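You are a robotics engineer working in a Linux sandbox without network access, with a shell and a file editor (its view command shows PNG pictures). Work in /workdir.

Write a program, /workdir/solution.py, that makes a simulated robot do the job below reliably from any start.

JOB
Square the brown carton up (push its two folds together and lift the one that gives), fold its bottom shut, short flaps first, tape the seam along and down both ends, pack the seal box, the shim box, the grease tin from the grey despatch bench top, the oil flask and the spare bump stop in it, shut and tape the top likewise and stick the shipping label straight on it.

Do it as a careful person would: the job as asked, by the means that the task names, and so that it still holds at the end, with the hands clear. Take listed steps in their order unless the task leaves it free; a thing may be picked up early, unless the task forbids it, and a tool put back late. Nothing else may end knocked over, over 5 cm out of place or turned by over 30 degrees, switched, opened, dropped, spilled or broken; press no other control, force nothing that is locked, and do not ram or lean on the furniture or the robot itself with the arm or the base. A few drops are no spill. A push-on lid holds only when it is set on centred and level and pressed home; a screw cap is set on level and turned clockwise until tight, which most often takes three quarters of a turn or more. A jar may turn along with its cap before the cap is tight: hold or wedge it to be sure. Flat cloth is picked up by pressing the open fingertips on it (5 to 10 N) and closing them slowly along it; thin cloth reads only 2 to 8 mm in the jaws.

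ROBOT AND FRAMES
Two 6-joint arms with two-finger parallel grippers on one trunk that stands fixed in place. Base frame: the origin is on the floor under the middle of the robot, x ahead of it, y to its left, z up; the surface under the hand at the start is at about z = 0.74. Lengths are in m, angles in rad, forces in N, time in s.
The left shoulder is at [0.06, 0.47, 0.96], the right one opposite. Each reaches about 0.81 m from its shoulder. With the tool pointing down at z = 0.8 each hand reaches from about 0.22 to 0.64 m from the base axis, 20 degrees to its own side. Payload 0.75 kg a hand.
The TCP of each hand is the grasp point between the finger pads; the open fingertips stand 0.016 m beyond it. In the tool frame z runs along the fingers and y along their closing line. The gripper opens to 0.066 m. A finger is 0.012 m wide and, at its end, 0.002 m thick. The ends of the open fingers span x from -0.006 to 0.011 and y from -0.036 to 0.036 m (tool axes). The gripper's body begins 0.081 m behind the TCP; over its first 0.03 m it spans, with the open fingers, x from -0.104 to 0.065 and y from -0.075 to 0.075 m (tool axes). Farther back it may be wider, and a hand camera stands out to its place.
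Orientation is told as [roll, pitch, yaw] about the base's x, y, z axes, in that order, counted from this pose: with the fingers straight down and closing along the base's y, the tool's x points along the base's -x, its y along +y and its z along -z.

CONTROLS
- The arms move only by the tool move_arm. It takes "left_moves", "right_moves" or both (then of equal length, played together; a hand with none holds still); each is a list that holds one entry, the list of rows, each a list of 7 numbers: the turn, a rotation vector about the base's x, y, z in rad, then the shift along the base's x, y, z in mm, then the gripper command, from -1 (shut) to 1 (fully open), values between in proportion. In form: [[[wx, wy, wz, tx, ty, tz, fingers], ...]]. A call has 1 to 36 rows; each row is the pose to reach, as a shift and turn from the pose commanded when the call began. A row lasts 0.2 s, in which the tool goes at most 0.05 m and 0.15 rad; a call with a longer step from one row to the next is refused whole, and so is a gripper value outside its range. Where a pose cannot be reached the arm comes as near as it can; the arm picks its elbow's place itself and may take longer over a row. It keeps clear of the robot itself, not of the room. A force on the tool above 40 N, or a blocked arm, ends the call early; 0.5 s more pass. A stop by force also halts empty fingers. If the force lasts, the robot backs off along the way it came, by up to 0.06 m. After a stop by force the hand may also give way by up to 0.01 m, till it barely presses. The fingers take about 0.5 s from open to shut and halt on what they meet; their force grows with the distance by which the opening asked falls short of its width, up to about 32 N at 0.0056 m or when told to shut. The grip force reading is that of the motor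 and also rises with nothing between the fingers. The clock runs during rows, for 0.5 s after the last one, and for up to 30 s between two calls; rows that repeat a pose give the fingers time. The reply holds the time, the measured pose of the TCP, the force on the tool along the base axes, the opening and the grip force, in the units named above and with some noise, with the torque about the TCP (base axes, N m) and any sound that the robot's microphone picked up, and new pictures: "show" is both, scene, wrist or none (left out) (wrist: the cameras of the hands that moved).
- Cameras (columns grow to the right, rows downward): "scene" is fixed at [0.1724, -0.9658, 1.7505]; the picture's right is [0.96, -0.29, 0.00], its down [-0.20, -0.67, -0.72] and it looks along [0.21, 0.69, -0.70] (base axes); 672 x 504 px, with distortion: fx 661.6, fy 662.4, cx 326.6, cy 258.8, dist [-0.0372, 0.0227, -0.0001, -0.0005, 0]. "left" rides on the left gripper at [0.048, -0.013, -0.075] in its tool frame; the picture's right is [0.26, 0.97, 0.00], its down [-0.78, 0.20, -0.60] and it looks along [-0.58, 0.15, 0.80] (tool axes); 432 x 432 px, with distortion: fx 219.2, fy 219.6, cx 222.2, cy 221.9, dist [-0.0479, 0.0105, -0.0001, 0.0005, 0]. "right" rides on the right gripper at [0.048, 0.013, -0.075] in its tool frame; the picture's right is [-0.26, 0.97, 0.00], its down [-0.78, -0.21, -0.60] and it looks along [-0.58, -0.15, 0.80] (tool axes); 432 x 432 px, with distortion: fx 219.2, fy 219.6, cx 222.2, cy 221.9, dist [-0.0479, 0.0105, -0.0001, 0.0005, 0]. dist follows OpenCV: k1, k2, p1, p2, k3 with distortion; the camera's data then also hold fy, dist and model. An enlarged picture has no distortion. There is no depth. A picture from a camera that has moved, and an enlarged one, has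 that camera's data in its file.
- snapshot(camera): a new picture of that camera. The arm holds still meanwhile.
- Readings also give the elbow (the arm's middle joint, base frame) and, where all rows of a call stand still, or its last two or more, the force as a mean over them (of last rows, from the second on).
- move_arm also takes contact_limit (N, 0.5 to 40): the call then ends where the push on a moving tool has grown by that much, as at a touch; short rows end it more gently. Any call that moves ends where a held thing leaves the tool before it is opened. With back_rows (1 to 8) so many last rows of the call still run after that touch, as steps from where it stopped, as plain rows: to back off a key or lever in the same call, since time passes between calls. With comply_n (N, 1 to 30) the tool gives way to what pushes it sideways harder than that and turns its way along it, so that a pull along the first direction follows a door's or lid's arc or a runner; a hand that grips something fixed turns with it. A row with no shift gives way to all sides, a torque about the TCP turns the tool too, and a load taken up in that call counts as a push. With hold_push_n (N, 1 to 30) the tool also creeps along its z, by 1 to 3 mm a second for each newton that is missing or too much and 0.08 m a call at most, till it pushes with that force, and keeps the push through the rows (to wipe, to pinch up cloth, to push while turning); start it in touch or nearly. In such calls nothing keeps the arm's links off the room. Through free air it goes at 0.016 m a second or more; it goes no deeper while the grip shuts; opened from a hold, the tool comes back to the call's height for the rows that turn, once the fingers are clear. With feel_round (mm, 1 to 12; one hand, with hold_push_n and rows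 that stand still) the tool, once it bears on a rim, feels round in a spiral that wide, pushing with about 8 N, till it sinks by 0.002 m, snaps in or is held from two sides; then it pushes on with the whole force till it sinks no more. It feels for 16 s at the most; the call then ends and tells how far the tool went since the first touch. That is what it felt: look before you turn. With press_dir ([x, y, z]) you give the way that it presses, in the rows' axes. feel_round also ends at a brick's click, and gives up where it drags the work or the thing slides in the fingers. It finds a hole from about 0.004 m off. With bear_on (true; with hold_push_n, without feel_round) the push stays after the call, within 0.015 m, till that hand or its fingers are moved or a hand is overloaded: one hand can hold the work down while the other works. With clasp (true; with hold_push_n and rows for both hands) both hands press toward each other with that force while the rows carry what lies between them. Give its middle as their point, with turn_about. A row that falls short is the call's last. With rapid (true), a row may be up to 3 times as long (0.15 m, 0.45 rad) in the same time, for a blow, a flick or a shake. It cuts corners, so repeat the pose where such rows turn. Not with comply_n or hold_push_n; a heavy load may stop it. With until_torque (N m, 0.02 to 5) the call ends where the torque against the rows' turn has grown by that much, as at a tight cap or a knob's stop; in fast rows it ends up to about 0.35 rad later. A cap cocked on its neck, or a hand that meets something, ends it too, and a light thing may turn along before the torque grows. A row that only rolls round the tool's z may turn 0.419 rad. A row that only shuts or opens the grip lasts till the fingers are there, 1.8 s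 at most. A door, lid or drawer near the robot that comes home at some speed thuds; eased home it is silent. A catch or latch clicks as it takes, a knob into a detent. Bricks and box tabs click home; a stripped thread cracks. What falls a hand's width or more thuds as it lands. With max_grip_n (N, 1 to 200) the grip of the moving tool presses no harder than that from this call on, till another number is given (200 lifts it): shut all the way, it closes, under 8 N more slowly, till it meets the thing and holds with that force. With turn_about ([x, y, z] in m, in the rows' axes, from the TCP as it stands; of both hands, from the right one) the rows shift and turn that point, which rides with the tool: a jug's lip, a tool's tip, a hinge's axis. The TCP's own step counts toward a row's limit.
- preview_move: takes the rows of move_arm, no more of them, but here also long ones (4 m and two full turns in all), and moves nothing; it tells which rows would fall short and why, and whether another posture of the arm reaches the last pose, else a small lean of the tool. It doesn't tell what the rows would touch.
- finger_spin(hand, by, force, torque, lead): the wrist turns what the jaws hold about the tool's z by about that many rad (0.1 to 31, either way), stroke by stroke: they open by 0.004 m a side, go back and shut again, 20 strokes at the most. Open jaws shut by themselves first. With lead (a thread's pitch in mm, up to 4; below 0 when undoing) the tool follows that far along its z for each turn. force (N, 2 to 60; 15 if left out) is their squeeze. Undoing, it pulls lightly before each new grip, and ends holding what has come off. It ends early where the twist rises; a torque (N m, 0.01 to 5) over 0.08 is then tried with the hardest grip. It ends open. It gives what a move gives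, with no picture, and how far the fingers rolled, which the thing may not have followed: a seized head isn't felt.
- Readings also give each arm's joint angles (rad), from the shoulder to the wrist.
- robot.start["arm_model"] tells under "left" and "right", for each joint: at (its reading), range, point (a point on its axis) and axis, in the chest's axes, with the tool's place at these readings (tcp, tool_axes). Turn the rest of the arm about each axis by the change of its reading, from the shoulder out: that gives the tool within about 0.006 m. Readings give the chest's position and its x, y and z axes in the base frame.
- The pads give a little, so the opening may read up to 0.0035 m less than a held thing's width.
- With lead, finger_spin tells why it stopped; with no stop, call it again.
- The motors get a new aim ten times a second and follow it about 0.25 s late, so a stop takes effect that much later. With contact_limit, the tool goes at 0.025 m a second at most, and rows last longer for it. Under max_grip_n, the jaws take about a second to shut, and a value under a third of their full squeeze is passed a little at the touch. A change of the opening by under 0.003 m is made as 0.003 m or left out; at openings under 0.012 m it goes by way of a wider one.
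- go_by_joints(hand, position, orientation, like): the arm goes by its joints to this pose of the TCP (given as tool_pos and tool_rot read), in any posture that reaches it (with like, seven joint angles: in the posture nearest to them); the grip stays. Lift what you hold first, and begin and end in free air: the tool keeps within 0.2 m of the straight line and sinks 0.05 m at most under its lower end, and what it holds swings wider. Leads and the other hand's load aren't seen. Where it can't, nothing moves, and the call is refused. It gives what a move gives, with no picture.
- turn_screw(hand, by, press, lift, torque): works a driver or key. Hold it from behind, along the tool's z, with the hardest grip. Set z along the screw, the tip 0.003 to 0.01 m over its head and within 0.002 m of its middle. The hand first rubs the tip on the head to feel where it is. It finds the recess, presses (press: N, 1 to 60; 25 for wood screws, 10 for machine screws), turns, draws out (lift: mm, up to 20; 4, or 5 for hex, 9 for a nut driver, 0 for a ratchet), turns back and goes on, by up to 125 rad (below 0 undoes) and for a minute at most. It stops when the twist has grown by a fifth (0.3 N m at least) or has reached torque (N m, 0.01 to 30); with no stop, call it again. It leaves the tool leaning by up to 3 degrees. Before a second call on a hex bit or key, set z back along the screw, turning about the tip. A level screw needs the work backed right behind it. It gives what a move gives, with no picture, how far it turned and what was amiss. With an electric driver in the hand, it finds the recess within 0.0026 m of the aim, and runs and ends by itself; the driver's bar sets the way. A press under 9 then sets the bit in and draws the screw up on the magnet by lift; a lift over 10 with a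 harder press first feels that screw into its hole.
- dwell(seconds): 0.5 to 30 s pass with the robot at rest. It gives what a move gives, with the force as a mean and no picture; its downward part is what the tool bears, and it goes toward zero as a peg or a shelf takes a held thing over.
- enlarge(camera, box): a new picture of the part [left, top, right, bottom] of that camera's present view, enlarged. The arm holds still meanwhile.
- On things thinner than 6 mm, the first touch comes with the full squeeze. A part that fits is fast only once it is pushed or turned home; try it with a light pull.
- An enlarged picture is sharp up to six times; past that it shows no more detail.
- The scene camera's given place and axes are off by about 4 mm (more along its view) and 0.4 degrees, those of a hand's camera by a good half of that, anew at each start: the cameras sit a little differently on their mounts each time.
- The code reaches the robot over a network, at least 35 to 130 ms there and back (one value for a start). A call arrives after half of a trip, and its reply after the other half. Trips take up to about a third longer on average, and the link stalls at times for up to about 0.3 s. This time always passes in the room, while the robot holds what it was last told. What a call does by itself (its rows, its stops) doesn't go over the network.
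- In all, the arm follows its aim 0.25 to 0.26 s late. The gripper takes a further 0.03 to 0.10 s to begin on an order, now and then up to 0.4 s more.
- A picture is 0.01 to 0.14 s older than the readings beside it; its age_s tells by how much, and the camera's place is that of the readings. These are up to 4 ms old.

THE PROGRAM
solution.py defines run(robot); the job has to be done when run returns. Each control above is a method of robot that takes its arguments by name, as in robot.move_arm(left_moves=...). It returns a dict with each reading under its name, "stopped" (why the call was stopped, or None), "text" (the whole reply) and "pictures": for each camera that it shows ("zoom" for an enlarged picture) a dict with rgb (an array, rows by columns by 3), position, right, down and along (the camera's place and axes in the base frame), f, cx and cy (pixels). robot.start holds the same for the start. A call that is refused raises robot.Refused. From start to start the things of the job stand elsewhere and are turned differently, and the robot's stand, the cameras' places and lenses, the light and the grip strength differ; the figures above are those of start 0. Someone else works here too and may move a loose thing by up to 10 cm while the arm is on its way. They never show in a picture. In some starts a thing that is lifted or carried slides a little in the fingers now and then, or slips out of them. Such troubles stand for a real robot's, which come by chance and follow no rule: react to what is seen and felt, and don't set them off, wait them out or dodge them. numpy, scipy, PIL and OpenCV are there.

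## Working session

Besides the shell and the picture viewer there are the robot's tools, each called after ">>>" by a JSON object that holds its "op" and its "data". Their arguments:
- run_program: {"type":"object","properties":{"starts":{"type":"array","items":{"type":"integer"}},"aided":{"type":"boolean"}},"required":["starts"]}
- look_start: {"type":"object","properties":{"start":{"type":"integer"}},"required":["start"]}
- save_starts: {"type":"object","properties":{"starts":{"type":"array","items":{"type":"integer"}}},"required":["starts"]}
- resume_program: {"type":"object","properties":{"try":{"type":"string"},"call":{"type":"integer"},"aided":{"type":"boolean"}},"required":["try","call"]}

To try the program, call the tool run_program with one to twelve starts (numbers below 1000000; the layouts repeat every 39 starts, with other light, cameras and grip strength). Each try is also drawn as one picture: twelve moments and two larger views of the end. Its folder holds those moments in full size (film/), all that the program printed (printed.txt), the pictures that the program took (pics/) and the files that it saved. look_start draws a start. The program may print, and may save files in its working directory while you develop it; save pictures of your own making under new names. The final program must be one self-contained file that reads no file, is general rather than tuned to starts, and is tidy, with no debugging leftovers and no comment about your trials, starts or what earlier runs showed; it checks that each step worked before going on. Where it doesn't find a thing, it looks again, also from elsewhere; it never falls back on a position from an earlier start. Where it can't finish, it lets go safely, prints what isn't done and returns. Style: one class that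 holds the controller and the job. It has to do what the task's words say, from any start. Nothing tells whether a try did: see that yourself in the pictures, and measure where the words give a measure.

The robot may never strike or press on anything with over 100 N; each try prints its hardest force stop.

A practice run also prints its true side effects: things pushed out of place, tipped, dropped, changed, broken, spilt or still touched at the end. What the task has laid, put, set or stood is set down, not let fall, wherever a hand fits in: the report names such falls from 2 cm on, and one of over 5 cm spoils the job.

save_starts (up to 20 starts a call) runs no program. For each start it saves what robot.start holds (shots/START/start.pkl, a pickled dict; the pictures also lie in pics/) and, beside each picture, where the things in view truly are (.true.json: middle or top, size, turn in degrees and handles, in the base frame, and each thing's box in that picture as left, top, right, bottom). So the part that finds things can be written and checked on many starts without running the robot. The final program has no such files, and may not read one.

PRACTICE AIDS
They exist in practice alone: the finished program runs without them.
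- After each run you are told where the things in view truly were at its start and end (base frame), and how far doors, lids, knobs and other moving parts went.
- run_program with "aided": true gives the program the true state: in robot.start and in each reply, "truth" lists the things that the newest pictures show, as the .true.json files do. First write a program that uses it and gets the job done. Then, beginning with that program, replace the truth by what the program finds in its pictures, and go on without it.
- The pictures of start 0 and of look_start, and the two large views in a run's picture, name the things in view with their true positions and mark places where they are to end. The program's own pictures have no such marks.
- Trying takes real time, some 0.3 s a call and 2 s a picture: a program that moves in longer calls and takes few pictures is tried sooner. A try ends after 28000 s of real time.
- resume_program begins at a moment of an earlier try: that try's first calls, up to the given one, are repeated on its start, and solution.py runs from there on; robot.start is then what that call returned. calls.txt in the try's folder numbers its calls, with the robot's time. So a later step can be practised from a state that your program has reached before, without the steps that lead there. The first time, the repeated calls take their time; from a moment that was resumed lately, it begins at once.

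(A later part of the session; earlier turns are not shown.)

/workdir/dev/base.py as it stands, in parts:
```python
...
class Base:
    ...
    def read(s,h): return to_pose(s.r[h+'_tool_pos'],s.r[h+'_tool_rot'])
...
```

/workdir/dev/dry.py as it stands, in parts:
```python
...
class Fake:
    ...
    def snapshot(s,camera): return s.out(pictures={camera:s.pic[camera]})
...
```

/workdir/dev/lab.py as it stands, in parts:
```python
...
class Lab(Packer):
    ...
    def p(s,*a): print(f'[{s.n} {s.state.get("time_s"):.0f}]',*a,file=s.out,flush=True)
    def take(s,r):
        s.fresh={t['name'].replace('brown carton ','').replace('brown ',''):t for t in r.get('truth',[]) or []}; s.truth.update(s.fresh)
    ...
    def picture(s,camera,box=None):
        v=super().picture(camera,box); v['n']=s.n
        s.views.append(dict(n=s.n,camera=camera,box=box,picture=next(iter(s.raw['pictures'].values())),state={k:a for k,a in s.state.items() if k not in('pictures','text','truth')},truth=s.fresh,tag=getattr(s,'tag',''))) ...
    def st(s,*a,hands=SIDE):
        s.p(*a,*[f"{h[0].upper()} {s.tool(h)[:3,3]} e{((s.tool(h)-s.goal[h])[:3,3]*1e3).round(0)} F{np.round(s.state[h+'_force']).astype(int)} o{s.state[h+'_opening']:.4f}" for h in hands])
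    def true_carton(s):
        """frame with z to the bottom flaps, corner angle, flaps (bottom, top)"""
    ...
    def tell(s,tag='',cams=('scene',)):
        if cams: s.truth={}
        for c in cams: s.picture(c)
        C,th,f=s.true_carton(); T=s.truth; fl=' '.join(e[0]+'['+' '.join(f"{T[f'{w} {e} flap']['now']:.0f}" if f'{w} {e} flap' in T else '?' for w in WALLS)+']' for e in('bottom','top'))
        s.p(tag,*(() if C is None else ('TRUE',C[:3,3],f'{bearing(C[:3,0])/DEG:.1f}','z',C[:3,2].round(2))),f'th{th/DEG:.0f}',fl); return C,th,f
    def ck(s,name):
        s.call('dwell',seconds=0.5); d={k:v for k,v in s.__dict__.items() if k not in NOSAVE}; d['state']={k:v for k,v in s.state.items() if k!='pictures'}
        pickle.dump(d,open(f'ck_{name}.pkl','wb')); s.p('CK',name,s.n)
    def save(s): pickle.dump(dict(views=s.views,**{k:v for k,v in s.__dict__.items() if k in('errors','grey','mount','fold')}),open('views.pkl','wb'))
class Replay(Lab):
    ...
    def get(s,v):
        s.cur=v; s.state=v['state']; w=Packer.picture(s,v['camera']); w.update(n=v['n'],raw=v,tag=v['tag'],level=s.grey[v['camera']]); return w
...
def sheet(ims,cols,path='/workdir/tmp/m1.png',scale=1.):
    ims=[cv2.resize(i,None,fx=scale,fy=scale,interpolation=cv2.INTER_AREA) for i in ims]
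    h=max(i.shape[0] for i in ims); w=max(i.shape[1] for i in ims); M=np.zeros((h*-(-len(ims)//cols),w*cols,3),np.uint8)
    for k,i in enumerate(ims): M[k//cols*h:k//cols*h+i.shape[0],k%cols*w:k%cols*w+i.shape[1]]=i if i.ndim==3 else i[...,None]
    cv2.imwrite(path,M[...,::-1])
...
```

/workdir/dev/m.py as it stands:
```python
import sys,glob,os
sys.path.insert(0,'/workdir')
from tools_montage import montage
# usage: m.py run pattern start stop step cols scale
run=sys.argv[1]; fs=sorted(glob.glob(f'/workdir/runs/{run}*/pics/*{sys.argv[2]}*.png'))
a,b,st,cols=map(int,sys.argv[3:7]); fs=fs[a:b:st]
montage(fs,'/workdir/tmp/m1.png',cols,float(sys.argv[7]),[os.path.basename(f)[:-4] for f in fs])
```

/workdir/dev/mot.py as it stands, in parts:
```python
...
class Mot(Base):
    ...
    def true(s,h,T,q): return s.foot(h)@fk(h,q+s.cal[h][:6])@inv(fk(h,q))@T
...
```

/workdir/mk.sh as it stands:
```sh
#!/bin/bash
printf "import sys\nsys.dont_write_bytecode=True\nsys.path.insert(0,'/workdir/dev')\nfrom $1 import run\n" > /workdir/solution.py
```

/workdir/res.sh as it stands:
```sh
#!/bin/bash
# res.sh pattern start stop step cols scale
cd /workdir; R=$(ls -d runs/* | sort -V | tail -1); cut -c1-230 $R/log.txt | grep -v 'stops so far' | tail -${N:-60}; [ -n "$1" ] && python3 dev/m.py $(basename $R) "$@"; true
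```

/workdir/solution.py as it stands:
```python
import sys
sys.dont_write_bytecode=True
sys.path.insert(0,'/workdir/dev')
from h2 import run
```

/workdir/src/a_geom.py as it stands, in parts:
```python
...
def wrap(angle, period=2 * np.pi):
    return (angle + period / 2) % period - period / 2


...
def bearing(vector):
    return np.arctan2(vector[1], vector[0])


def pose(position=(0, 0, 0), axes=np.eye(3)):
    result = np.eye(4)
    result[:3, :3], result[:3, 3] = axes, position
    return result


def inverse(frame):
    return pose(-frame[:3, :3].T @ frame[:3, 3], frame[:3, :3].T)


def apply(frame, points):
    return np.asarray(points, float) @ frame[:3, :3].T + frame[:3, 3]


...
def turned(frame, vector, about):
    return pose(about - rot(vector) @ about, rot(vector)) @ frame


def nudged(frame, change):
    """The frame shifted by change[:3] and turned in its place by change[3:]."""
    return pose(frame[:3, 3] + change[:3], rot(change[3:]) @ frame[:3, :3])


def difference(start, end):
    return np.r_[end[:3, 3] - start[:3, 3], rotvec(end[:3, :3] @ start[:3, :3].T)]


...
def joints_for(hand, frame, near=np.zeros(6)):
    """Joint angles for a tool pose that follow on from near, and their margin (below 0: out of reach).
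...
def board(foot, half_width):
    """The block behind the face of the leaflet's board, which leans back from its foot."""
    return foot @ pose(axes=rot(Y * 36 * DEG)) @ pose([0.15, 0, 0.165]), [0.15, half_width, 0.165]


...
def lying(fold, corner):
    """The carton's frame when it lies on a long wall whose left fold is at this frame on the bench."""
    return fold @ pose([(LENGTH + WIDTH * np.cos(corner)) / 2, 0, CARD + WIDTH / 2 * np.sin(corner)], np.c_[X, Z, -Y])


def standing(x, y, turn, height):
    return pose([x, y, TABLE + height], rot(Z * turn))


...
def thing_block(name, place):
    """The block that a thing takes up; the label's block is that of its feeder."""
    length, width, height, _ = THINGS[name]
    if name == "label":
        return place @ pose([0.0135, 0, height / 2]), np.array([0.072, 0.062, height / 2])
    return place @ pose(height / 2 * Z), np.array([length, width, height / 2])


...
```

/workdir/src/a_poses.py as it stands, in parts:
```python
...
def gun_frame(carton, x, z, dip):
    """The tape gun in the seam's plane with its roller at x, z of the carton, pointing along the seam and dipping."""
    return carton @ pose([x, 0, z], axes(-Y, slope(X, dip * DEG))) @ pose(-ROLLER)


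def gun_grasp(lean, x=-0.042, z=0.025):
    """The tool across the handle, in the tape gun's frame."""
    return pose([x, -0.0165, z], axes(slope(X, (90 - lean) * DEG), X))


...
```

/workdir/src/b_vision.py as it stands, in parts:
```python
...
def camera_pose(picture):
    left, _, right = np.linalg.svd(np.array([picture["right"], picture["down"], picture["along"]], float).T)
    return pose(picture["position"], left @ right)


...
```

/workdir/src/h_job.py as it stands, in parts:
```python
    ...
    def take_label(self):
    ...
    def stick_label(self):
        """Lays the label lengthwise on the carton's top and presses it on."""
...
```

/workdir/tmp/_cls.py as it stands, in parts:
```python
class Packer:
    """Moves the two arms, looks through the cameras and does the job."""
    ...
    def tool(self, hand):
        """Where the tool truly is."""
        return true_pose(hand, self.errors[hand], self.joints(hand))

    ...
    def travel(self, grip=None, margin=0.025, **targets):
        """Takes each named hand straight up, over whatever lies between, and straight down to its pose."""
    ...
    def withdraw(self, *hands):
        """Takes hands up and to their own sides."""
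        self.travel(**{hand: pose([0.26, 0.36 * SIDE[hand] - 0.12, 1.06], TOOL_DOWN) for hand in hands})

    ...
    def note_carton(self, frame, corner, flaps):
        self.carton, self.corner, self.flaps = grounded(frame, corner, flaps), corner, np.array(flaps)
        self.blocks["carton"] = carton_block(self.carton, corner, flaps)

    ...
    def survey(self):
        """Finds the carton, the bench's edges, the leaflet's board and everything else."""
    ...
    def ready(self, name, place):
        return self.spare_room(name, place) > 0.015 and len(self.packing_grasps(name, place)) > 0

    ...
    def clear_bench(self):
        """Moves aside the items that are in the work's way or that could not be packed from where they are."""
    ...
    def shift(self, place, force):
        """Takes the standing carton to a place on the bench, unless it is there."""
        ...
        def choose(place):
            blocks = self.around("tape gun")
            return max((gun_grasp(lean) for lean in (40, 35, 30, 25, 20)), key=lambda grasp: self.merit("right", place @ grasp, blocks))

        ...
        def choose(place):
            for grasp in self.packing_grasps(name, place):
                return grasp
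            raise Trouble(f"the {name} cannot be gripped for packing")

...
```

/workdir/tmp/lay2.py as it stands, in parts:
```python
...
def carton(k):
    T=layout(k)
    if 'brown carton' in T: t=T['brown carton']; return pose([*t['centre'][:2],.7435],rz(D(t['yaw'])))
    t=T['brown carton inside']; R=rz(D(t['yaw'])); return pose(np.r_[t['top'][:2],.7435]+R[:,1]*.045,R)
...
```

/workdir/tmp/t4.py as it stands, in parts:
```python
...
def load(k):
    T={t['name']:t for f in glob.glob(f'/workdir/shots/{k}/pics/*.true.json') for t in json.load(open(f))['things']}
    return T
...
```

```bash
cd /workdir; cat >> src/h_job.py <<'E'

    def attempt(self, step, *arguments):
        """Does a step, and begins it anew if it goes wrong."""
        for _ in range(2):
            try:
                return step(*arguments)
            except Trouble as trouble:
                self.recover(trouble)
        return step(*arguments)

    def prepare(self):
        self.survey()
        self.plan()

    def to_work_place(self, force):
        self.locate()
        self.shift(self.work_place, force)

    def label(self):
        self.take_label()
        self.stick_label()

    def steps(self):
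        return [("survey", self.prepare), ("clear", self.clear_bench), ("square", self.square), ("stand", self.stand_up),
                ("place1", self.to_work_place, 3), ("bottom", self.shut), ("turn", self.turn_over),
                *[(name.split()[0], self.pack, name) for name in SLOTS],
                ("place2", self.to_work_place, 7), ("top", self.shut), ("label", self.label)]
E
cat > dev/j.py <<'E'
from lab import *
import traceback,functools
CFG=json.load(open('/workdir/dev/cfg.json'))
TN={'label':'shipping label','tape gun':'red tape gun'}
def where(e): return [f'{x.name}' for x in traceback.extract_tb(e.__traceback__) if '_cls' in x.filename][-5:]
class J(Lab):
    verbose=False
    def call(s,name,**k):
        r=Packer.call(s,name,**k); s.n+=1; s.take(r); s.raw=r
        ex=[l[:200] for l in r['text'].split('\n') if not l.startswith(('time_s','left_','right_','chest','left joints','right joints','taken','stops so')) and name!='enlarge']
        if ex: s.p('text',ex)
        if name=='move_arm':
            F={h:np.linalg.norm(r[h+'_force']) for h in SIDE}
            if s.verbose or max(F.values())>24: s.st(' ',traceback.extract_stack()[-4].name)
        return r
    def locate(s,*a,**k):
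        before=s.carton; s.truth={k:v for k,v in s.truth.items() if not any(w in k for w in('wall','flap','carton'))}; s.tag='locate'
        try: share=super().locate(*a,**k)
        finally:
            C,th,f=s.true_carton(); s.tag=''
            if C is not None:
                if C[:3,2]@s.carton[:3,2]<0: C=C@pose(axes=rot(X*np.pi)); f=f[[6,5,4,7,2,1,0,3]]; th=np.pi-th
                d=difference(C,s.carton)*[1e3,1e3,1e3,57.3,57.3,57.3]; m=difference(before,s.carton)*[1e3,1e3,1e3,57.3,57.3,57.3]
                s.p('locate',s.carton[:2,3],f'{bearing(s.carton[:,0])/DEG:.0f} err',d.round(0)[[0,1,2,5]],'moved',m.round(0)[[0,1,5]],f'th {s.corner/DEG:.0f}/{th/DEG:.0f}',(s.flaps[:4]/DEG).round(0).astype(int),(f/DEG).round(0).astype(int))
        s.p(f'  share {share:.2f}'); return share
    def find_near(s,name,views,*a):
        P=super().find_near(name,views,*a); t=s.truth.get(TN.get(name,name))
        if P is None: s.p('find',name,'NONE',t and t['centre'])
        elif t: s.p('find',name,P[:2,3],f'{bearing(P[:,0])/DEG:.0f} err',((P[:2,3]-t['centre'][:2])*1e3).round(0),f"{wrap(bearing(P[:,0])/DEG-t['yaw']-90*(name=='label'),180):.0f}" if 'tin' not in name and 'bump' not in name else '',f"tilt {t['tilt']}" if t['tilt'] else '')
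        return P
    def recover(s,e):
        s.p('RECOVER',e,where(e)); s.st()
        if CFG.get('fatal'): raise KeyboardInterrupt
        return super().recover(e)
    def plan(s):
        t=time.time(); super().plan(); f=lambda P:f'({P[0,3]:.2f},{P[1,3]:.2f},{bearing(P[:,0])/DEG:.0f})'
        s.p('plan',f(s.fold_place),f(s.work_place),f(s.pack_place),f'edges {s.near_edge:.2f} {s.left_edge:.2f} t {time.time()-t:.1f}',[n for n in SLOTS if not s.ready(n,s.places[n])])
    def set_down(s,hand,place):
        s.p('set_down',hand,s.held[hand][0],place[:2,3]); return super().set_down(hand,place)
    def gun_true(s,guess):
        t=s.truth['red tape gun']; hb=np.array([.1535,.0625,.029])
        def res(x):
            G=nudged(guess,x); R=G[:3,:3]
            return np.r_[(apply(G,[0,0,.029])-t['centre'])*1e3,(apply(G,[-.094,-.0165,.029])-t['handles'][0])*1e3,np.degrees(np.arccos(np.clip(R[2,2],-1,1)))-t['tilt'],
              np.degrees(wrap(np.arctan2(R[1,0],R[0,0])-DEG*t['yaw']))*np.hypot(R[0,0],R[1,0]),(2*np.abs(R[2])@hb-np.diff(t['foot_top_z'])[0])*500,x[3:]]
        return nudged(guess,least_squares(res,np.zeros(6)).x)
    def gun_note(s,tag):
        if 'red tape gun' in s.fresh:
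            G=s.gun_true(s.tool('right')@s.held['right'][1]); g=inverse(G)@s.tool('right')
            s.p(tag,'gun in hand',(difference(gun_grasp(52,-.043,.022),g)*[1e3,1e3,1e3,57.3,57.3,57.3]).round(1)); return inverse(g)
    if not hasattr(Packer,'sight_gun'):
      def sight_gun(s):
        got=None
        for k,(x,z,dip,turn) in enumerate(((.16,.16,90,0),(.14,.09,90,60),(.14,.09,90,-60),(.16,.12,90,0))):
            G=gun_frame(s.carton,x,z,dip); G=turned(G,Z*turn*DEG,apply(G,ROLLER)); T=G@inverse(s.held['right'][1])
            if joints_for('right',T)[1]<.05: s.p('no',k); continue
            s.travel(right=T); s.tag=f'gun{k}'
            for c in('left','scene'):
                s.picture(c); s.views[-1].update(held=s.held['right'][1],carton=s.carton); g=s.gun_note(f'{k} {c}'); got=got if g is None else g
        s.tag=''
        if got is not None: s.held['right']='tape gun',got
def run(robot):
    res=CFG.get('resume'); s=J(robot,resume=res); go=not res; s.verbose=False
    try:
        for name,step,*a in s.steps():
            if go:
                s.verbose=name in CFG.get('verbose',[]); t=time.time(); s.attempt(step,*a); s.ck(name); s.p(f'  real {time.time()-t:.0f}')
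                if name==CFG.get('stop'): break
            go=go or name==res[1]
        s.withdraw(*SIDE); s.p('END')
    except Trouble as e: s.p('TROUBLE',e,where(e)); s.st()
    except KeyboardInterrupt: pass
    except Exception: s.p(traceback.format_exc()[-1500:])
    s.save()
E
cat > cfg.sh <<'E'
#!/bin/bash
echo "$1" > /workdir/dev/cfg.json; /workdir/mk.sh j
E
chmod +x cfg.sh; ./cfg.sh '{"stop":"place1","fatal":true}'
cat > tmp/t5.py <<'E'
import sys; sys.path.insert(0,'/workdir/dev'); sys.path.insert(0,'/workdir/tmp')
from j import *
def layout(k):
    T={}
    for c in('scene','left','right'):
        d=json.load(open(f'/workdir/shots/{k}/pics/000_{c}.true.json'))
        for t in d['things']: T[t['name']]=t
    return T
class R: pass
def make(k):
    r=R(); r.start=pickle.load(open(f'/workdir/shots/{k}/start.pkl','rb')); os.chdir('/workdir/tmp'); s=J(r); s.out=sys.stdout; T=layout(k)
    if 'brown carton' in T: t=T['brown carton']; F=standing(*t['centre'][:2],t['yaw']*DEG,0)@pose([-.12,0,0])
    else: t=T['brown carton inside']; F=standing(*t['top'][:2],t['yaw']*DEG,0)@pose([-.12,.045,0])
    s.note_carton(lying(F,2*DEG),2*DEG,np.zeros(8)); del s.blocks['unseen']
    for n in THINGS:
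        t=T.get(TN.get(n,n)) or dict(centre=[.42,-.63],yaw=5)
        s.places[n]=standing(*t['centre'][:2],(t['yaw']+90*(n=='label'))*DEG,0); s.blocks[n]=thing_block(n,s.places[n])
    s.near_edge=.22 if k!=25 else .33; s.left_edge=.4; s.blocks['board']=board(pose([max(.55,s.near_edge+.33),-.2,TABLE]),.215)
    return s
if __name__=='__main__':
  for k in map(int,sys.argv[1:]):
    s=make(k); print(k,end=' '); s.plan()
E
python3 tmp/t5.py 0 4 5 7 10 21 25 12
```

```text
0 [0 0] plan (0.37,0.04,-90) (0.37,-0.10,-38) (0.35,-0.03,-83) edges 0.22 0.40 t 1.6 ['shim box', 'grease tin', 'oil flask', 'spare bump stop']
4 [0 0] plan (0.37,0.04,-90) (0.37,-0.14,-30) (0.35,-0.03,-83) edges 0.22 0.40 t 2.8 ['seal box', 'shim box', 'grease tin', 'oil flask', 'spare bump stop']
5 [0 0] plan (0.35,-0.02,-82) (0.37,-0.10,-38) (0.35,-0.03,-83) edges 0.22 0.40 t 2.9 ['seal box', 'shim box', 'grease tin', 'oil flask', 'spare bump stop']
7 [0 0] plan (0.35,-0.02,-90) (0.37,-0.10,-38) (0.33,-0.03,-91) edges 0.22 0.40 t 3.0 ['shim box', 'grease tin', 'oil flask', 'spare bump stop']
10 [0 0] plan (0.37,0.06,-90) (0.37,-0.14,-30) (0.33,-0.05,-75) edges 0.22 0.40 t 3.7 ['seal box', 'shim box', 'grease tin', 'oil flask', 'spare bump stop']
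21 [0 0] plan (0.35,0.02,-90) (0.37,-0.10,-38) (0.35,-0.03,-83) edges 0.22 0.40 t 1.7 ['seal box', 'grease tin', 'oil flask']
25 [0 0] plan (0.44,0.04,-90) (0.43,-0.10,-38) (0.44,0.01,-75) edges 0.33 0.40 t 2.5 ['seal box', 'shim box', 'grease tin', 'oil flask', 'spare bump stop']
12 [0 0] plan (0.37,0.04,-90) (0.37,-0.10,-38) (0.35,-0.03,-83) edges 0.22 0.40 t 1.7 ['shim box', 'grease tin']
```

```bash
cd /workdir; cat > tmp/t6.py <<'E'
from t5 import *
S=420
uv=lambda P:np.round(np.c_[(.5-np.asarray(P)[:,1])*S,(.8-np.asarray(P)[:,0])*S]).astype(np.int32)
def draw(s,title,old=None):
    im=np.full((int(.68*S),int(1.3*S),3),60,np.uint8); cv2.fillConvexPoly(im,uv([[s.near_edge,s.left_edge],[.8,s.left_edge],[.8,-.8],[s.near_edge,-.8]]),(130,130,130))
    for m,r in zip(*s.taken): cv2.circle(im,uv([m])[0].tolist(),max(1,int(r*S)),(200,170,90),-1)
    def blk(b,c,th=1): cv2.polylines(im,[cv2.convexHull(uv(apply(b[0],CUBE*b[1])))],True,c,th)
    for n in('label','tape gun','board','stand','carton'): blk(s.blocks[n],(0,0,0))
    for n in SLOTS:
        if old: blk(thing_block(n,old[n]),(255,0,255)); cv2.line(im,*uv([old[n][:2,3],s.places[n][:2,3]]).tolist(),(255,0,255))
        blk(s.blocks[n],(0,255,0) if s.ready(n,s.places[n]) else (255,0,0),2)
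    cv2.putText(im,title,(5,20),0,.7,(255,255,0),2); return im
class Off(J):
    def spot(s,n): return s.places[n]
    def withdraw(s,*a): pass
    def take_item(s,n,h,choose): s.held[h]=n,inverse(choose(s.places[n])); s.moves+=h[0]
    def set_down(s,h,P): n=s.held.pop(h)[0]; s.places[n]=P; s.blocks[n]=thing_block(n,P)
    def recover(s,e): s.moves+='!'
def off(s,k):
    s.__class__=Off; s.moves=''; old=dict(s.places); t=time.time()
    try: s.clear_bench()
    except Trouble as e: print('  TROUBLE',e)
    print('  ',s.moves,[n for n in SLOTS if not s.ready(n,s.places[n])],f'{time.time()-t:.0f}s'); return draw(s,str(k),old)
if __name__=='__main__':
    ims=[]
    for k in map(int,sys.argv[1:]):
        s=make(k); print(k,end=' '); s.plan(); ims.append(off(s,k))
    sheet(ims,3)
E
cd tmp; timeout 560 python3 t6.py 0 4 5 7 10 21 25 12 20
```

```text
0 [0 0] plan (0.37,0.04,-90) (0.37,-0.10,-38) (0.35,-0.03,-83) edges 0.22 0.40 t 1.8 ['shim box', 'grease tin', 'oil flask', 'spare bump stop']
   llll [] 1s
4 [0 0] plan (0.37,0.04,-90) (0.37,-0.14,-30) (0.35,-0.03,-83) edges 0.22 0.40 t 2.9 ['seal box', 'shim box', 'grease tin', 'oil flask', 'spare bump stop']
   lllll [] 1s
5 [0 0] plan (0.35,-0.02,-82) (0.37,-0.10,-38) (0.35,-0.03,-83) edges 0.22 0.40 t 2.9 ['seal box', 'shim box', 'grease tin', 'oil flask', 'spare bump stop']
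   lllll [] 1s
7 [0 0] plan (0.35,-0.02,-90) (0.37,-0.10,-38) (0.33,-0.03,-91) edges 0.22 0.40 t 2.9 ['shim box', 'grease tin', 'oil flask', 'spare bump stop']
   llll [] 1s
10 [0 0] plan (0.37,0.06,-90) (0.37,-0.14,-30) (0.33,-0.05,-75) edges 0.22 0.40 t 3.8 ['seal box', 'shim box', 'grease tin', 'oil flask', 'spare bump stop']
   llllrl [] 2s
21 [0 0] plan (0.35,0.02,-90) (0.37,-0.10,-38) (0.35,-0.03,-83) edges 0.22 0.40 t 1.9 ['seal box', 'grease tin', 'oil flask']
   lll [] 1s
25 [0 0] plan (0.44,0.04,-90) (0.43,-0.10,-38) (0.44,0.01,-75) edges 0.33 0.40 t 2.7 ['seal box', 'shim box', 'grease tin', 'oil flask', 'spare bump stop']
   lllll [] 1s
12 [0 0] plan (0.37,0.04,-90) (0.37,-0.10,-38) (0.35,-0.03,-83) edges 0.22 0.40 t 1.7 ['shim box', 'grease tin']
   ll [] 1s
20 [0 0] plan (0.37,0.04,-90) (0.37,-0.10,-38) (0.35,-0.03,-83) edges 0.22 0.40 t 1.6 ['seal box', 'shim box', 'grease tin', 'spare bump stop']
   lllrl [] 2s
```

View /workdir/tmp/m1.png

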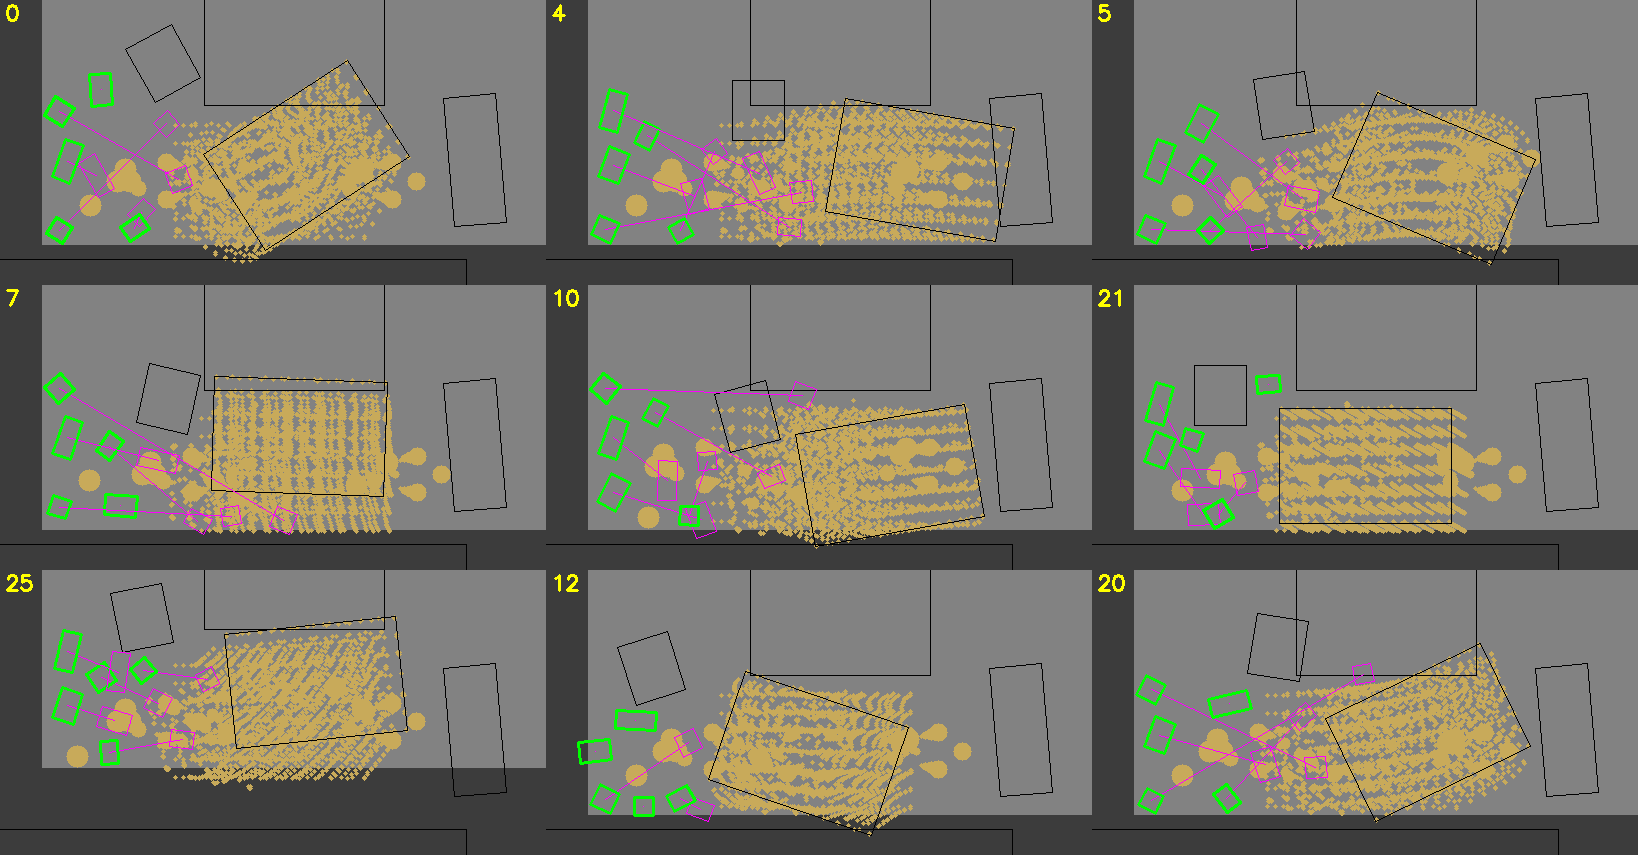

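>>> {"op": "run_program", "data": {"starts": [21,0], "aided": true}}

```text
start 21: the program ran to its end; ended at 298 s after 167 calls; force stops 0; side effects: w carton back is still touched; w carton back top is still touched; picture: runs/050_start21/film.png
truly, at the start (base frame, m): brown carton middle [0.37, -0.065, 0.742], turned -90.0 degrees; seal box middle [0.255, 0.235, 0.756], turned -87.0 degrees; brown carton inside top [0.325, -0.065, 0.828], turned -90.0 degrees; shim box middle [0.565, 0.08, 0.751], turned 93.0 degrees; grease tin middle [0.33, 0.135, 0.753], turned -80.0 degrees; oil flask middle [0.34, 0.243, 0.755], turned -93.0 degrees; spare bump stop middle [0.433, 0.264, 0.76], turned -16.0 degrees; shipping label middle [0.525, 0.195, 0.815], turned -90.0 degrees; brown carton left wall middle [0.37, -0.03, 0.749], turned to 2.0 degrees (shut 90.0, open 0.0); brown carton left bottom flap middle [0.28, -0.03, 0.749], turned to 0.0 degrees (shut 90.0, open 0.0); brown carton front bottom flap middle [0.276, -0.065, 0.742], turned to 0.0 degrees (shut 90.0, open 0.0); brown carton left top flap middle [0.46, -0.03, 0.749], turned to 0.0 degrees (shut 90.0, open 0.0); brown carton front top flap middle [0.464, -0.065, 0.742], turned to 0.0 degrees (shut 90.0, open 0.0); brown carton back wall middle [0.37, -0.235, 0.752], turned to 178.0 degrees (shut 90.0, open 0.0); brown carton back bottom flap middle [0.276, -0.235, 0.752], turned to 0.0 degrees (shut 90.0, open 0.0); brown carton back top flap middle [0.464, -0.235, 0.752], turned to 0.0 degrees (shut 90.0, open 0.0)
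truly, at the end (base frame, m): brown carton middle [0.345, -0.003, 0.742], turned -80.0 degrees; seal box middle [0.288, 0.403, 0.756], turned -16.0 degrees; shim box middle [0.565, 0.08, 0.751], turned 93.0 degrees; oil flask middle [0.502, 0.382, 0.755], turned -11.0 degrees; spare bump stop middle [0.394, 0.364, 0.76], turned 10.0 degrees; shipping label middle [0.525, 0.195, 0.815], turned -90.0 degrees; brown carton right wall middle [0.369, -0.141, 0.826], turned to 77.7 degrees (shut 90.0, open 0.0); brown carton left top flap middle [0.417, 0.109, 0.826], turned to 6.5 degrees (shut 90.0, open 0.0); brown carton back top flap middle [0.444, -0.023, 0.91], turned to 1.6 degrees (shut 90.0, open 0.0); brown carton left wall middle [0.328, 0.099, 0.827], turned to 77.7 degrees (shut 90.0, open 0.0); brown carton back wall middle [0.351, -0.039, 0.912], turned to 102.3 degrees (shut 90.0, open 0.0); brown carton right top flap middle [0.457, -0.126, 0.826], turned to -0.0 degrees (shut 90.0, open 0.0); brown carton right bottom flap middle [0.28, -0.156, 0.826], turned to 0.0 degrees (shut 90.0, open 0.0); brown carton back bottom flap middle [0.259, -0.055, 0.911], turned to 0.2 degrees (shut 90.0, open 0.0); brown carton front top flap middle [0.438, 0.012, 0.742], turned to 0.4 degrees (shut 90.0, open 0.0); brown carton left bottom flap middle [0.239, 0.084, 0.827], turned to 0.0 degrees (shut 90.0, open 0.0)
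truly, parts that move: brown carton left wall turns from 90 (shut) to 0 (open) degrees: 2 at the start, 2 to 135 on the way, 77.7 at the end; brown carton left bottom flap turns from 90 (shut) to 0 (open) degrees: 0 at the start, 0 to 0 on the way, 0 at the end; brown carton front bottom flap turns from 90 (shut) to 0 (open) degrees: 0 at the start, 0 to 1.2 on the way, 1.2 at the end; brown carton left top flap turns from 90 (shut) to 0 (open) degrees: 0 at the start, 0 to 6.6 on the way, 6.5 at the end; brown carton front top flap turns from 90 (shut) to 0 (open) degrees: 0 at the start, 0 to 0.4 on the way, 0.4 at the end; brown carton back wall turns from 90 (shut) to 0 (open) degrees: 178 at the start, 45 to 178 on the way, 102.3 at the end; brown carton back bottom flap turns from 90 (shut) to 0 (open) degrees: 0 at the start, 0 to 0.2 on the way, 0.2 at the end; brown carton back top flap turns from 90 (shut) to 0 (open) degrees: 0 at the start, -14.3 to 1.6 on the way, 1.6 at the end

start 0: the program ran to its end; ended at 261 s after 151 calls; force stops 0; side effects: none; picture: runs/050_start0/film.png
truly, at the start (base frame, m): brown carton middle [0.384, -0.157, 0.742], turned -57.0 degrees; seal box middle [0.587, 0.26, 0.756], turned -176.0 degrees; brown carton inside top [0.346, -0.181, 0.828], turned -57.0 degrees; shim box middle [0.296, 0.164, 0.751], turned -44.0 degrees; grease tin middle [0.374, 0.075, 0.753], turned -70.0 degrees; oil flask middle [0.383, 0.272, 0.755], turned -150.0 degrees; spare bump stop middle [0.506, 0.104, 0.76], turned -136.0 degrees; shipping label middle [0.638, 0.106, 0.815], turned -61.0 degrees; brown carton left wall middle [0.365, -0.128, 0.749], turned to 2.0 degrees (shut 90.0, open 0.0);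 brown carton left bottom flap middle [0.289, -0.176, 0.749], turned to 0.0 degrees (shut 90.0, open 0.0); brown carton front bottom flap middle [0.305, -0.208, 0.742], turned to 0.0 degrees (shut 90.0, open 0.0); brown carton left top flap middle [0.44, -0.079, 0.749], turned to 0.0 degrees (shut 90.0, open 0.0); brown carton front top flap middle [0.463, -0.107, 0.742], turned to 0.0 degrees (shut 90.0, open 0.0); brown carton back wall middle [0.475, -0.3, 0.752], turned to 178.0 degrees (shut 90.0, open 0.0); brown carton back bottom flap middle [0.396, -0.351, 0.752], turned to 0.0 degrees (shut 90.0, open 0.0); brown carton back top flap middle [0.554, -0.25, 0.752], turned to 0.0 degrees (shut 90.0, open 0.0)
truly, at the end (base frame, m): brown carton middle [0.333, -0.054, 0.742], turned -82.0 degrees; seal box middle [0.587, 0.26, 0.756], turned -176.0 degrees; brown carton inside top [0.289, -0.06, 0.828], turned -82.0 degrees; shim box middle [0.467, 0.243, 0.751], turned -28.0 degrees; grease tin middle [0.262, 0.221, 0.753], turned 165.0 degrees; oil flask middle [0.411, 0.345, 0.755], turned 159.0 degrees; spare bump stop middle [0.528, 0.363, 0.76], turned -118.0 degrees; shipping label middle [0.638, 0.106, 0.815], turned -61.0 degrees; brown carton back bottom flap middle [0.264, -0.235, 0.752], turned to 0.0 degrees (shut 90.0, open 0.0); brown carton right bottom flap middle [0.272, -0.27, 0.745], turned to -0.0 degrees (shut 90.0, open 0.0); brown carton left wall middle [0.328, -0.019, 0.749], turned to 2.0 degrees (shut 90.0, open 0.0); brown carton left bottom flap middle [0.239, -0.032, 0.749], turned to 0.0 degrees (shut 90.0, open 0.0); brown carton back wall middle [0.357, -0.222, 0.752], turned to 178.0 degrees (shut 90.0, open 0.0); brown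 carton front bottom flap middle [0.24, -0.067, 0.742], turned to 0.0 degrees (shut 90.0, open 0.0); brown carton right wall middle [0.361, -0.257, 0.745], turned to 2.0 degrees (shut 90.0, open 0.0); brown carton left top flap middle [0.418, -0.007, 0.749], turned to 0.0 degrees (shut 90.0, open 0.0)
truly, parts that move: brown carton left wall turns from 90 (shut) to 0 (open) degrees: 2 at the start, 2 to 2 on the way, 2 at the end; brown carton left bottom flap turns from 90 (shut) to 0 (open) degrees: 0 at the start, 0 to 0 on the way, 0 at the end; brown carton front bottom flap turns from 90 (shut) to 0 (open) degrees: 0 at the start, 0 to 0 on the way, 0 at the end; brown carton left top flap turns from 90 (shut) to 0 (open) degrees: 0 at the start, 0 to 0 on the way, 0 at the end; brown carton front top flap turns from 90 (shut) to 0 (open) degrees: 0 at the start, 0 to 0 on the way, 0 at the end; brown carton back wall turns from 90 (shut) to 0 (open) degrees: 178 at the start, 178 to 178 on the way, 178 at the end; brown carton back bottom flap turns from 90 (shut) to 0 (open) degrees: 0 at the start, 0 to 0 on the way, 0 at the end; brown carton back top flap turns from 90 (shut) to 0 (open) degrees: 0 at the start, 0 to 0 on the way, 0 at the end
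```

```bash
cd /workdir; cat > log.sh <<'E'
#!/bin/bash
# log.sh run [tail] [exclude-pattern]
for d in /workdir/runs/$1*; do echo "== $(basename $d)"; cut -c1-210 $d/log.txt | grep -vE "${3:-share|real}" | tail -${2:-40}; done
E
chmod +x log.sh; ./log.sh 050 70 xxx
```

```text
== 050_start0
[46 90] find seal box [0.592 0.254] -176 err [ 5. -6.] -0 
[46 90] find shim box [0.302 0.159] -45 err [ 6. -5.] -1 
[46 90] find grease tin [0.379 0.068] 0 err [ 5. -7.]  
[46 90] find oil flask [0.388 0.267] -151 err [ 5. -5.] -1 
[46 90] find spare bump stop [0.51  0.104] 0 err [4. 0.]  
[46 90] find label [0.643 0.102] -151 err [ 5. -4.] 0 
[46 90] find tape gun [ 0.549 -0.539] 10 err [ 2. -7.] 1 
[46 90] plan (0.35,0.06,-90) (0.38,-0.08,-38) (0.35,-0.03,-83) edges 0.24 0.39 t 1.6 ['shim box', 'grease tin', 'oil flask', 'spare bump stop']
[47 98] CK survey 47
[47 98]   real 98
[49 100] find oil flask [0.389 0.268] -151 err [ 6. -4.] -1 
[52 104] find oil flask [0.387 0.266] -149 err [ 4. -6.] 1 
[56 111] find oil flask [0.386 0.265] -148 err [ 3. -7.] 1 
[57 112] set_down left oil flask [0.413 0.34 ]
[64 123] find shim box [0.302 0.159] -44 err [ 6. -5.] -0 
[67 126] find shim box [0.302 0.159] -44 err [ 6. -5.] -0 
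[72 134] find shim box [0.301 0.16 ] -45 err [ 5. -5.] -1 
[73 136] set_down left shim box [0.474 0.24 ]
[80 146] find spare bump stop [0.512 0.1  ] 0 err [ 6. -4.]  
[83 150] find spare bump stop [0.508 0.1  ] 0 err [ 2. -4.]  
[87 157] find spare bump stop [0.511 0.098] 0 err [ 1. -4.]  
[88 159] set_down left spare bump stop [0.528 0.36 ]
[96 170] find grease tin [0.38 0.07] 0 err [ 6. -5.]  
[99 176] find grease tin [0.374 0.07 ] 0 err [-0. -5.]  
[103 182] find grease tin [0.372 0.068] 0 err [-1. -5.]  
[104 183] set_down left grease tin [0.272 0.22 ]
[111 198] CK clear 111
[111 198]   real 111
[115 210]   drag L [0.261 0.239 1.062] e[ 1. -1.  2.] F[ 1 -2 -2] o0.0659 R [ 0.443 -0.252  0.77 ] e[ 7.  1. 15.] F[-2 -6 30] o0.0659
[121 217] locate [ 0.356 -0.139] -78 err [ 4. -6. -1. -0.] moved [-78.  95. -20.] th 2/2 [0 0 0 0] [0 0 0 0 0 0 0 0]
[121 217]   share 0.80
[125 226]   drag L [0.259 0.242 1.055] e[-1.  2. -5.] F[ 3 -5  0] o0.0659 R [ 0.358 -0.157  0.77 ] e[ 5.  5. 15.] F[ -8 -10  32] o0.0659
[131 232] locate [ 0.352 -0.141] -80 err [ 5. -5. -1. -0.] moved [-4. -2. -2.] th 2/2 [0 0 0 0] [0 0 0 0 0 0 0 0]
[131 232]   share 0.64
[135 241]   drag L [0.26  0.241 1.059] e[ 0.  1. -1.] F[ 4 -4  1] o0.0659 R [ 0.354 -0.158  0.77 ] e[ 6.  6. 15.] F[-5 -7 31] o0.0659
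[141 246] locate [ 0.351 -0.143] -81 err [ 5. -5. -1. -0.] moved [-2. -2. -1.] th 2/2 [0 0 0 0] [0 0 0 0 0 0 0 0]
[141 246]   share 0.63
[145 255]   drag L [0.26  0.241 1.06 ] e[-0.  1.  0.] F[ 4 -5  2] o0.0659 R [ 0.351 -0.16   0.77 ] e[ 5.  6. 15.] F[ -5 -10  31] o0.0659
[151 261] locate [ 0.35  -0.142] -82 err [ 5. -4. -1. -0.] moved [-0.  1. -1.] th 1/2 [0 0 0 0] [0 0 0 0 0 0 0 0]
[151 261]   share 0.64
[151 261] RECOVER the flat carton could not be slid to its place ['attempt', 'square', 'drag']
[151 261] L [ 0.295 -0.007  0.993] e[ 1. -0. -0.] F[-5  8  0] o0.0659 R [ 0.259 -0.259  0.993] e[ 1. -1. -0.] F[4 7 1] o0.0659
== 050_start21
[44 81] find seal box [0.254 0.234] -87 err [-1. -1.] 0 
[44 81] find shim box [0.564 0.08 ] 92 err [-1. -0.] -1 
[44 81] find grease tin [0.329 0.133] 0 err [-1. -2.]  
[44 81] find oil flask [0.338 0.241] -94 err [-2. -2.] -1 
[44 81] find spare bump stop [0.433 0.262] 0 err [-0. -2.]  
[44 81] find label [0.524 0.194] 0 err [-1. -1.] 0 
[44 81] find tape gun [ 0.401 -0.5  ] 10 err [ 2. -2.] 5 
[44 81] plan (0.37,0.08,-98) (0.37,-0.10,-38) (0.35,-0.03,-83) edges 0.18 0.45 t 2.7 ['seal box', 'grease tin', 'oil flask', 'spare bump stop']
[45 90] CK survey 45
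[45 90]   real 89
[47 92] find spare bump stop [0.431 0.264] 0 err [-2. -0.]  
[50 96] find spare bump stop [0.43  0.263] 0 err [-3. -1.]  
[54 103] find spare bump stop [0.431 0.261] 0 err [-3. -1.]  
[55 104] set_down left spare bump stop [0.392 0.36 ]
[63 117] find oil flask [0.338 0.241] -93 err [-2. -2.] -0 
[66 121] find oil flask [0.338 0.242] -94 err [-2. -1.] -1 
[70 128] find oil flask [0.336 0.244] -94 err [-2.  1.] -1 
[71 129] set_down left oil flask [0.497 0.38 ]
[79 143] find seal box [0.254 0.234] -87 err [-1. -1.] 0 
[82 146] find seal box [0.255 0.233] -86 err [-0. -2.] 1 
[86 153] find seal box [0.252 0.234] -88 err [-2. -1.] -1 
[87 155] set_down left seal box [0.287 0.4  ]
[94 166] find grease tin [0.329 0.133] 0 err [-1. -2.]  
[97 171] find grease tin [0.329 0.136] 0 err [-1.  1.]  
[101 178] find grease tin [0.328 0.138] 0 err [-3.  4.]  tilt 1
[102 179] set_down left grease tin [0.275 0.2  ]
[108 188] CK clear 108
[108 188]   real 104
[112 200]   drag L [0.261 0.24  1.063] e[ 1. -0.  3.] F[ 2 -1 -2] o0.0661 R [ 0.369 -0.168  0.77 ] e[ 6.  5. 15.] F[-8 -7 29] o0.0661
[118 206] locate [ 0.358 -0.133] -94 err [-0.  0. -1.  0.] moved [-13.  18.  -4.] th 2/2 [0 0 0 0] [0 0 0 0 0 0 0 0]
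[118 206]   share 0.89
[122 214]   drag L [0.263 0.241 1.058] e[ 3.  1. -2.] F[ 4 -6  2] o0.0661 R [ 0.355 -0.148  0.769] e[ 5.  7. 15.] F[-7 -7 29] o0.0661
[128 220] locate [ 0.347 -0.124] -95 err [-0.  0. -1.  0.] moved [-11.   9.  -1.] th 2/2 [0 0 0 0] [0 0 0 0 0 0 0 0]
[128 220]   share 0.86
[146 250] locate [ 0.352 -0.119] -95 err [-0.  0. -0.  0.] moved [ 5.  0. -0.] th 19/19 [0 0 0 0] [0 0 0 0 0 0 0 0]
[146 250]   share 0.93
[153 270]   overbend L [0.383 0.236 0.937] e[-1. -0.  2.] F[ 1 -1 -4] o0.0661 R [ 0.373 -0.008  0.874] e[ 8. -7. 21.] F[-16 -26  23] o0.0661
[159 279] locate [ 0.362 -0.035] -98 err [-1. -0.  0.  0.] moved [ 4. 22. -3.] th 77/77 [ 0  0 -1  0] [ 1  0  0  0  0  0 -1  7]
[159 279]   share 0.72
[160 281] CK square 160
[160 281]   real 105
[167 298]   carry L [0.411 0.077 0.917] e[  2. -28.  17.] F[ 0  0 18] o0.0661 R [ 0.375 -0.168  0.917] e[ 5. 24. 24.] F[-12 -12  31] o0.0661
[167 298] RECOVER the carton is not between the hands ['attempt', 'stand_up', 'carry', 'check']
[167 298] L [0.411 0.077 0.917] e[  2. -28.  17.] F[ 0  0 18] o0.0661 R [ 0.375 -0.168  0.917] e[ 5. 24. 24.] F[-12 -12  31] o0.0661
```

```bash
cd /workdir; python3 - <<'E'
p='dev/j.py'; t=open(p).read()
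t=t.replace("""            if s.verbose or max(F.values())>24: s.st(' ',traceback.extract_stack()[-4].name)
""","""            if s.verbose or max(F.values())>24: s.st(' ',traceback.extract_stack()[-4].name)
            if traceback.extract_stack()[-4].name in CFG.get('film',[]): s.film()
""")
t=t.replace("    def locate(s,","""    def film(s):
        P=s.carton[:3,3]; r=CFG.get('r',.24); keep=dict(s.state); s.truth={}
        if not hasattr(s,'sc'): s.sc={k:v for k,v in s.robot.snapshot(camera='scene')['pictures']['scene'].items() if k not in('rgb','truth')}; s.n+=1
        q=apply(inverse(camera_pose(s.sc)),P); u=q[:2]/q[2]*s.sc['f']+[s.sc['cx'],s.sc['cy']]; w=r/q[2]*s.sc['f']; u=np.clip(u,w,[672-w,504-w])
        s.call('enlarge',camera='scene',box=[int(a) for a in np.r_[u-w,u+w]]); s.tell('   film',())
    def locate(s,""",1)
open(p,'w').write(t)
E
./cfg.sh '{"stop":"stand","fatal":true,"resume":["050_start21","square"],"verbose":["stand"],"film":["carry"]}'
```

```text
(no output)
```

>>> {"op": "resume_program", "data": {"try": "050_start21", "call": 160, "aided": true}}

```text
start 21: the program ran to its end; ended at 298 s after 13 calls; force stops 0; side effects: w carton back is still touched; w carton back top is still touched; picture: runs/051_start21/film.png
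truly, at the start (base frame, m): brown carton middle [0.37, -0.065, 0.742], turned -90.0 degrees; seal box middle [0.255, 0.235, 0.756], turned -87.0 degrees; brown carton inside top [0.325, -0.065, 0.828], turned -90.0 degrees; shim box middle [0.565, 0.08, 0.751], turned 93.0 degrees; grease tin middle [0.33, 0.135, 0.753], turned -80.0 degrees; oil flask middle [0.34, 0.243, 0.755], turned -93.0 degrees; spare bump stop middle [0.433, 0.264, 0.76], turned -16.0 degrees; shipping label middle [0.525, 0.195, 0.815], turned -90.0 degrees; brown carton left wall middle [0.37, -0.03, 0.749], turned to 2.0 degrees (shut 90.0, open 0.0); brown carton left bottom flap middle [0.28, -0.03, 0.749], turned to 0.0 degrees (shut 90.0, open 0.0); brown carton front bottom flap middle [0.276, -0.065, 0.742], turned to 0.0 degrees (shut 90.0, open 0.0); brown carton left top flap middle [0.46, -0.03, 0.749], turned to 0.0 degrees (shut 90.0, open 0.0); brown carton front top flap middle [0.464, -0.065, 0.742], turned to 0.0 degrees (shut 90.0, open 0.0); brown carton back wall middle [0.37, -0.235, 0.752], turned to 178.0 degrees (shut 90.0, open 0.0); brown carton back bottom flap middle [0.276, -0.235, 0.752], turned to 0.0 degrees (shut 90.0, open 0.0); brown carton back top flap middle [0.464, -0.235, 0.752], turned to 0.0 degrees (shut 90.0, open 0.0)
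truly, at the end (base frame, m): brown carton middle [0.34, 0.005, 0.742], turned -78.0 degrees; seal box middle [0.288, 0.403, 0.756], turned -16.0 degrees; brown carton inside top [0.296, -0.005, 0.829], turned -78.0 degrees; shim box middle [0.565, 0.08, 0.751], turned 93.0 degrees; grease tin middle [0.273, 0.195, 0.753], turned -100.0 degrees; oil flask middle [0.502, 0.382, 0.755], turned -11.0 degrees; spare bump stop middle [0.394, 0.364, 0.76], turned 10.0 degrees; shipping label middle [0.525, 0.195, 0.815], turned -90.0 degrees; brown carton right wall middle [0.37, -0.134, 0.826], turned to 75.9 degrees (shut 90.0, open 0.0); brown carton back top flap middle [0.44, -0.016, 0.909], turned to 1.7 degrees (shut 90.0, open 0.0); brown carton left top flap middle [0.407, 0.118, 0.825], turned to 6.5 degrees (shut 90.0, open 0.0); brown carton back wall middle [0.349, -0.035, 0.91], turned to 104.1 degrees (shut 90.0, open 0.0); brown carton right bottom flap middle [0.282, -0.153, 0.826], turned to -0.0 degrees (shut 90.0, open 0.0); brown carton left wall middle [0.319, 0.104, 0.827], turned to 75.9 degrees (shut 90.0, open 0.0); brown carton right top flap middle [0.458, -0.115, 0.825], turned to -0.0 degrees (shut 90.0, open 0.0); brown carton back bottom flap middle [0.257, -0.055, 0.91], turned to 0.1 degrees (shut 90.0, open 0.0)
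truly, parts that move: brown carton left wall turns from 90 (shut) to 0 (open) degrees: 2 at the start, 2 to 135 on the way, 75.9 at the end; brown carton left bottom flap turns from 90 (shut) to 0 (open) degrees: 0 at the start, 0 to 0 on the way, 0 at the end; brown carton front bottom flap turns from 90 (shut) to 0 (open) degrees: 0 at the start, 0 to 1.2 on the way, 1.2 at the end; brown carton left top flap turns from 90 (shut) to 0 (open) degrees: 0 at the start, 0 to 6.6 on the way, 6.5 at the end; brown carton front top flap turns from 90 (shut) to 0 (open) degrees: 0 at the start, 0 to 0.2 on the way, 0.2 at the end; brown carton back wall turns from 90 (shut) to 0 (open) degrees: 178 at the start, 45 to 178 on the way, 104.1 at the end; brown carton back bottom flap turns from 90 (shut) to 0 (open) degrees: 0 at the start, 0 to 0.1 on the way, 0.1 at the end; brown carton back top flap turns from 90 (shut) to 0 (open) degrees: 0 at the start, -14.3 to 1.7 on the way, 1.7 at the end
```

```bash
cd /workdir; ./res.sh zoom 0 9 1 3 0.7
```

```text
[161 285]   travel L [0.361 0.133 1.003] e[ 1. -0. -2.] F[1 0 4] o0.0661 R [ 0.323 -0.208  1.008] e[2. 0. 3.] F[ 1 -1  4] o0.0661
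[162 287]   travel L [0.36  0.135 0.857] e[-0.  1.  2.] F[-3  2  7] o0.0661 R [ 0.321 -0.208  0.853] e[-0.  0. -1.] F[-3 -2  6] o0.0661
[163 288]   carry L [0.359 0.119 0.855] e[-0. -0.  0.] F[-4  3  6] o0.0661 R [ 0.322 -0.194  0.854] e[-1.  0. -1.] F[-3 -1 -8] o0.0661
[165 288]    film TRUE [ 0.363 -0.034  0.827] -98.0 z [-0.99  0.14  0.  ] th77 b[1 ? 0 0] t[? -0 ? 7]
[166 290]   carry L [0.358 0.111 0.853] e[-0. -1. -2.] F[-4  3  4] o0.0661 R [ 0.326 -0.186  0.856] e[ 1. -0.  1.] F[-3 -2 -4] o0.0661
[167 290]    film TRUE [ 0.363 -0.034  0.827] -98.0 z [-0.99  0.14  0.  ] th77 b[1 ? 0 0] t[? -0 ? 7]
[168 292]   carry L [0.363 0.109 0.854] e[ 5. -3. -1.] F[-4  6  6] o0.0658 R [ 0.329 -0.181  0.858] e[5. 5. 3.] F[-3 -4 -4] o0.0661
[169 292]    film TRUE [ 0.366 -0.035  0.828] -98.3 z [-0.99  0.14  0.  ] th81 b[? ? 0 0] t[? -0 -1 7]
[170 296]   carry L [0.407 0.08  0.918] e[ -2. -25.  -1.] F[-8  3  3] o0.0661 R [ 0.374 -0.17   0.917] e[ 4. 22.  4.] F[-6 -3  7] o0.0661
[171 296]    film TRUE [ 0.344 -0.016  0.826] -77.8 z [-0.98 -0.21  0.  ] th76 b[? -0 0 ?] t[? -0 -0 6]
[172 298]   carry L [0.411 0.076 0.916] e[  3. -29.  16.] F[-2  1 17] o0.0661 R [ 0.376 -0.168  0.915] e[ 6. 24. 22.] F[-14 -13  28] o0.0661
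[173 298]    film TRUE [ 0.344 -0.015  0.826] -77.8 z [-0.98 -0.21  0.  ] th76 b[? -0 0 ?] t[? -0 2 6]
[173 298] RECOVER the carton is not between the hands ['attempt', 'stand_up', 'carry', 'check']
[173 298] L [0.411 0.076 0.916] e[  3. -29.  16.] F[-2  1 17] o0.0661 R [ 0.376 -0.168  0.915] e[ 6. 24. 22.] F[-14 -13  28] o0.0661
```

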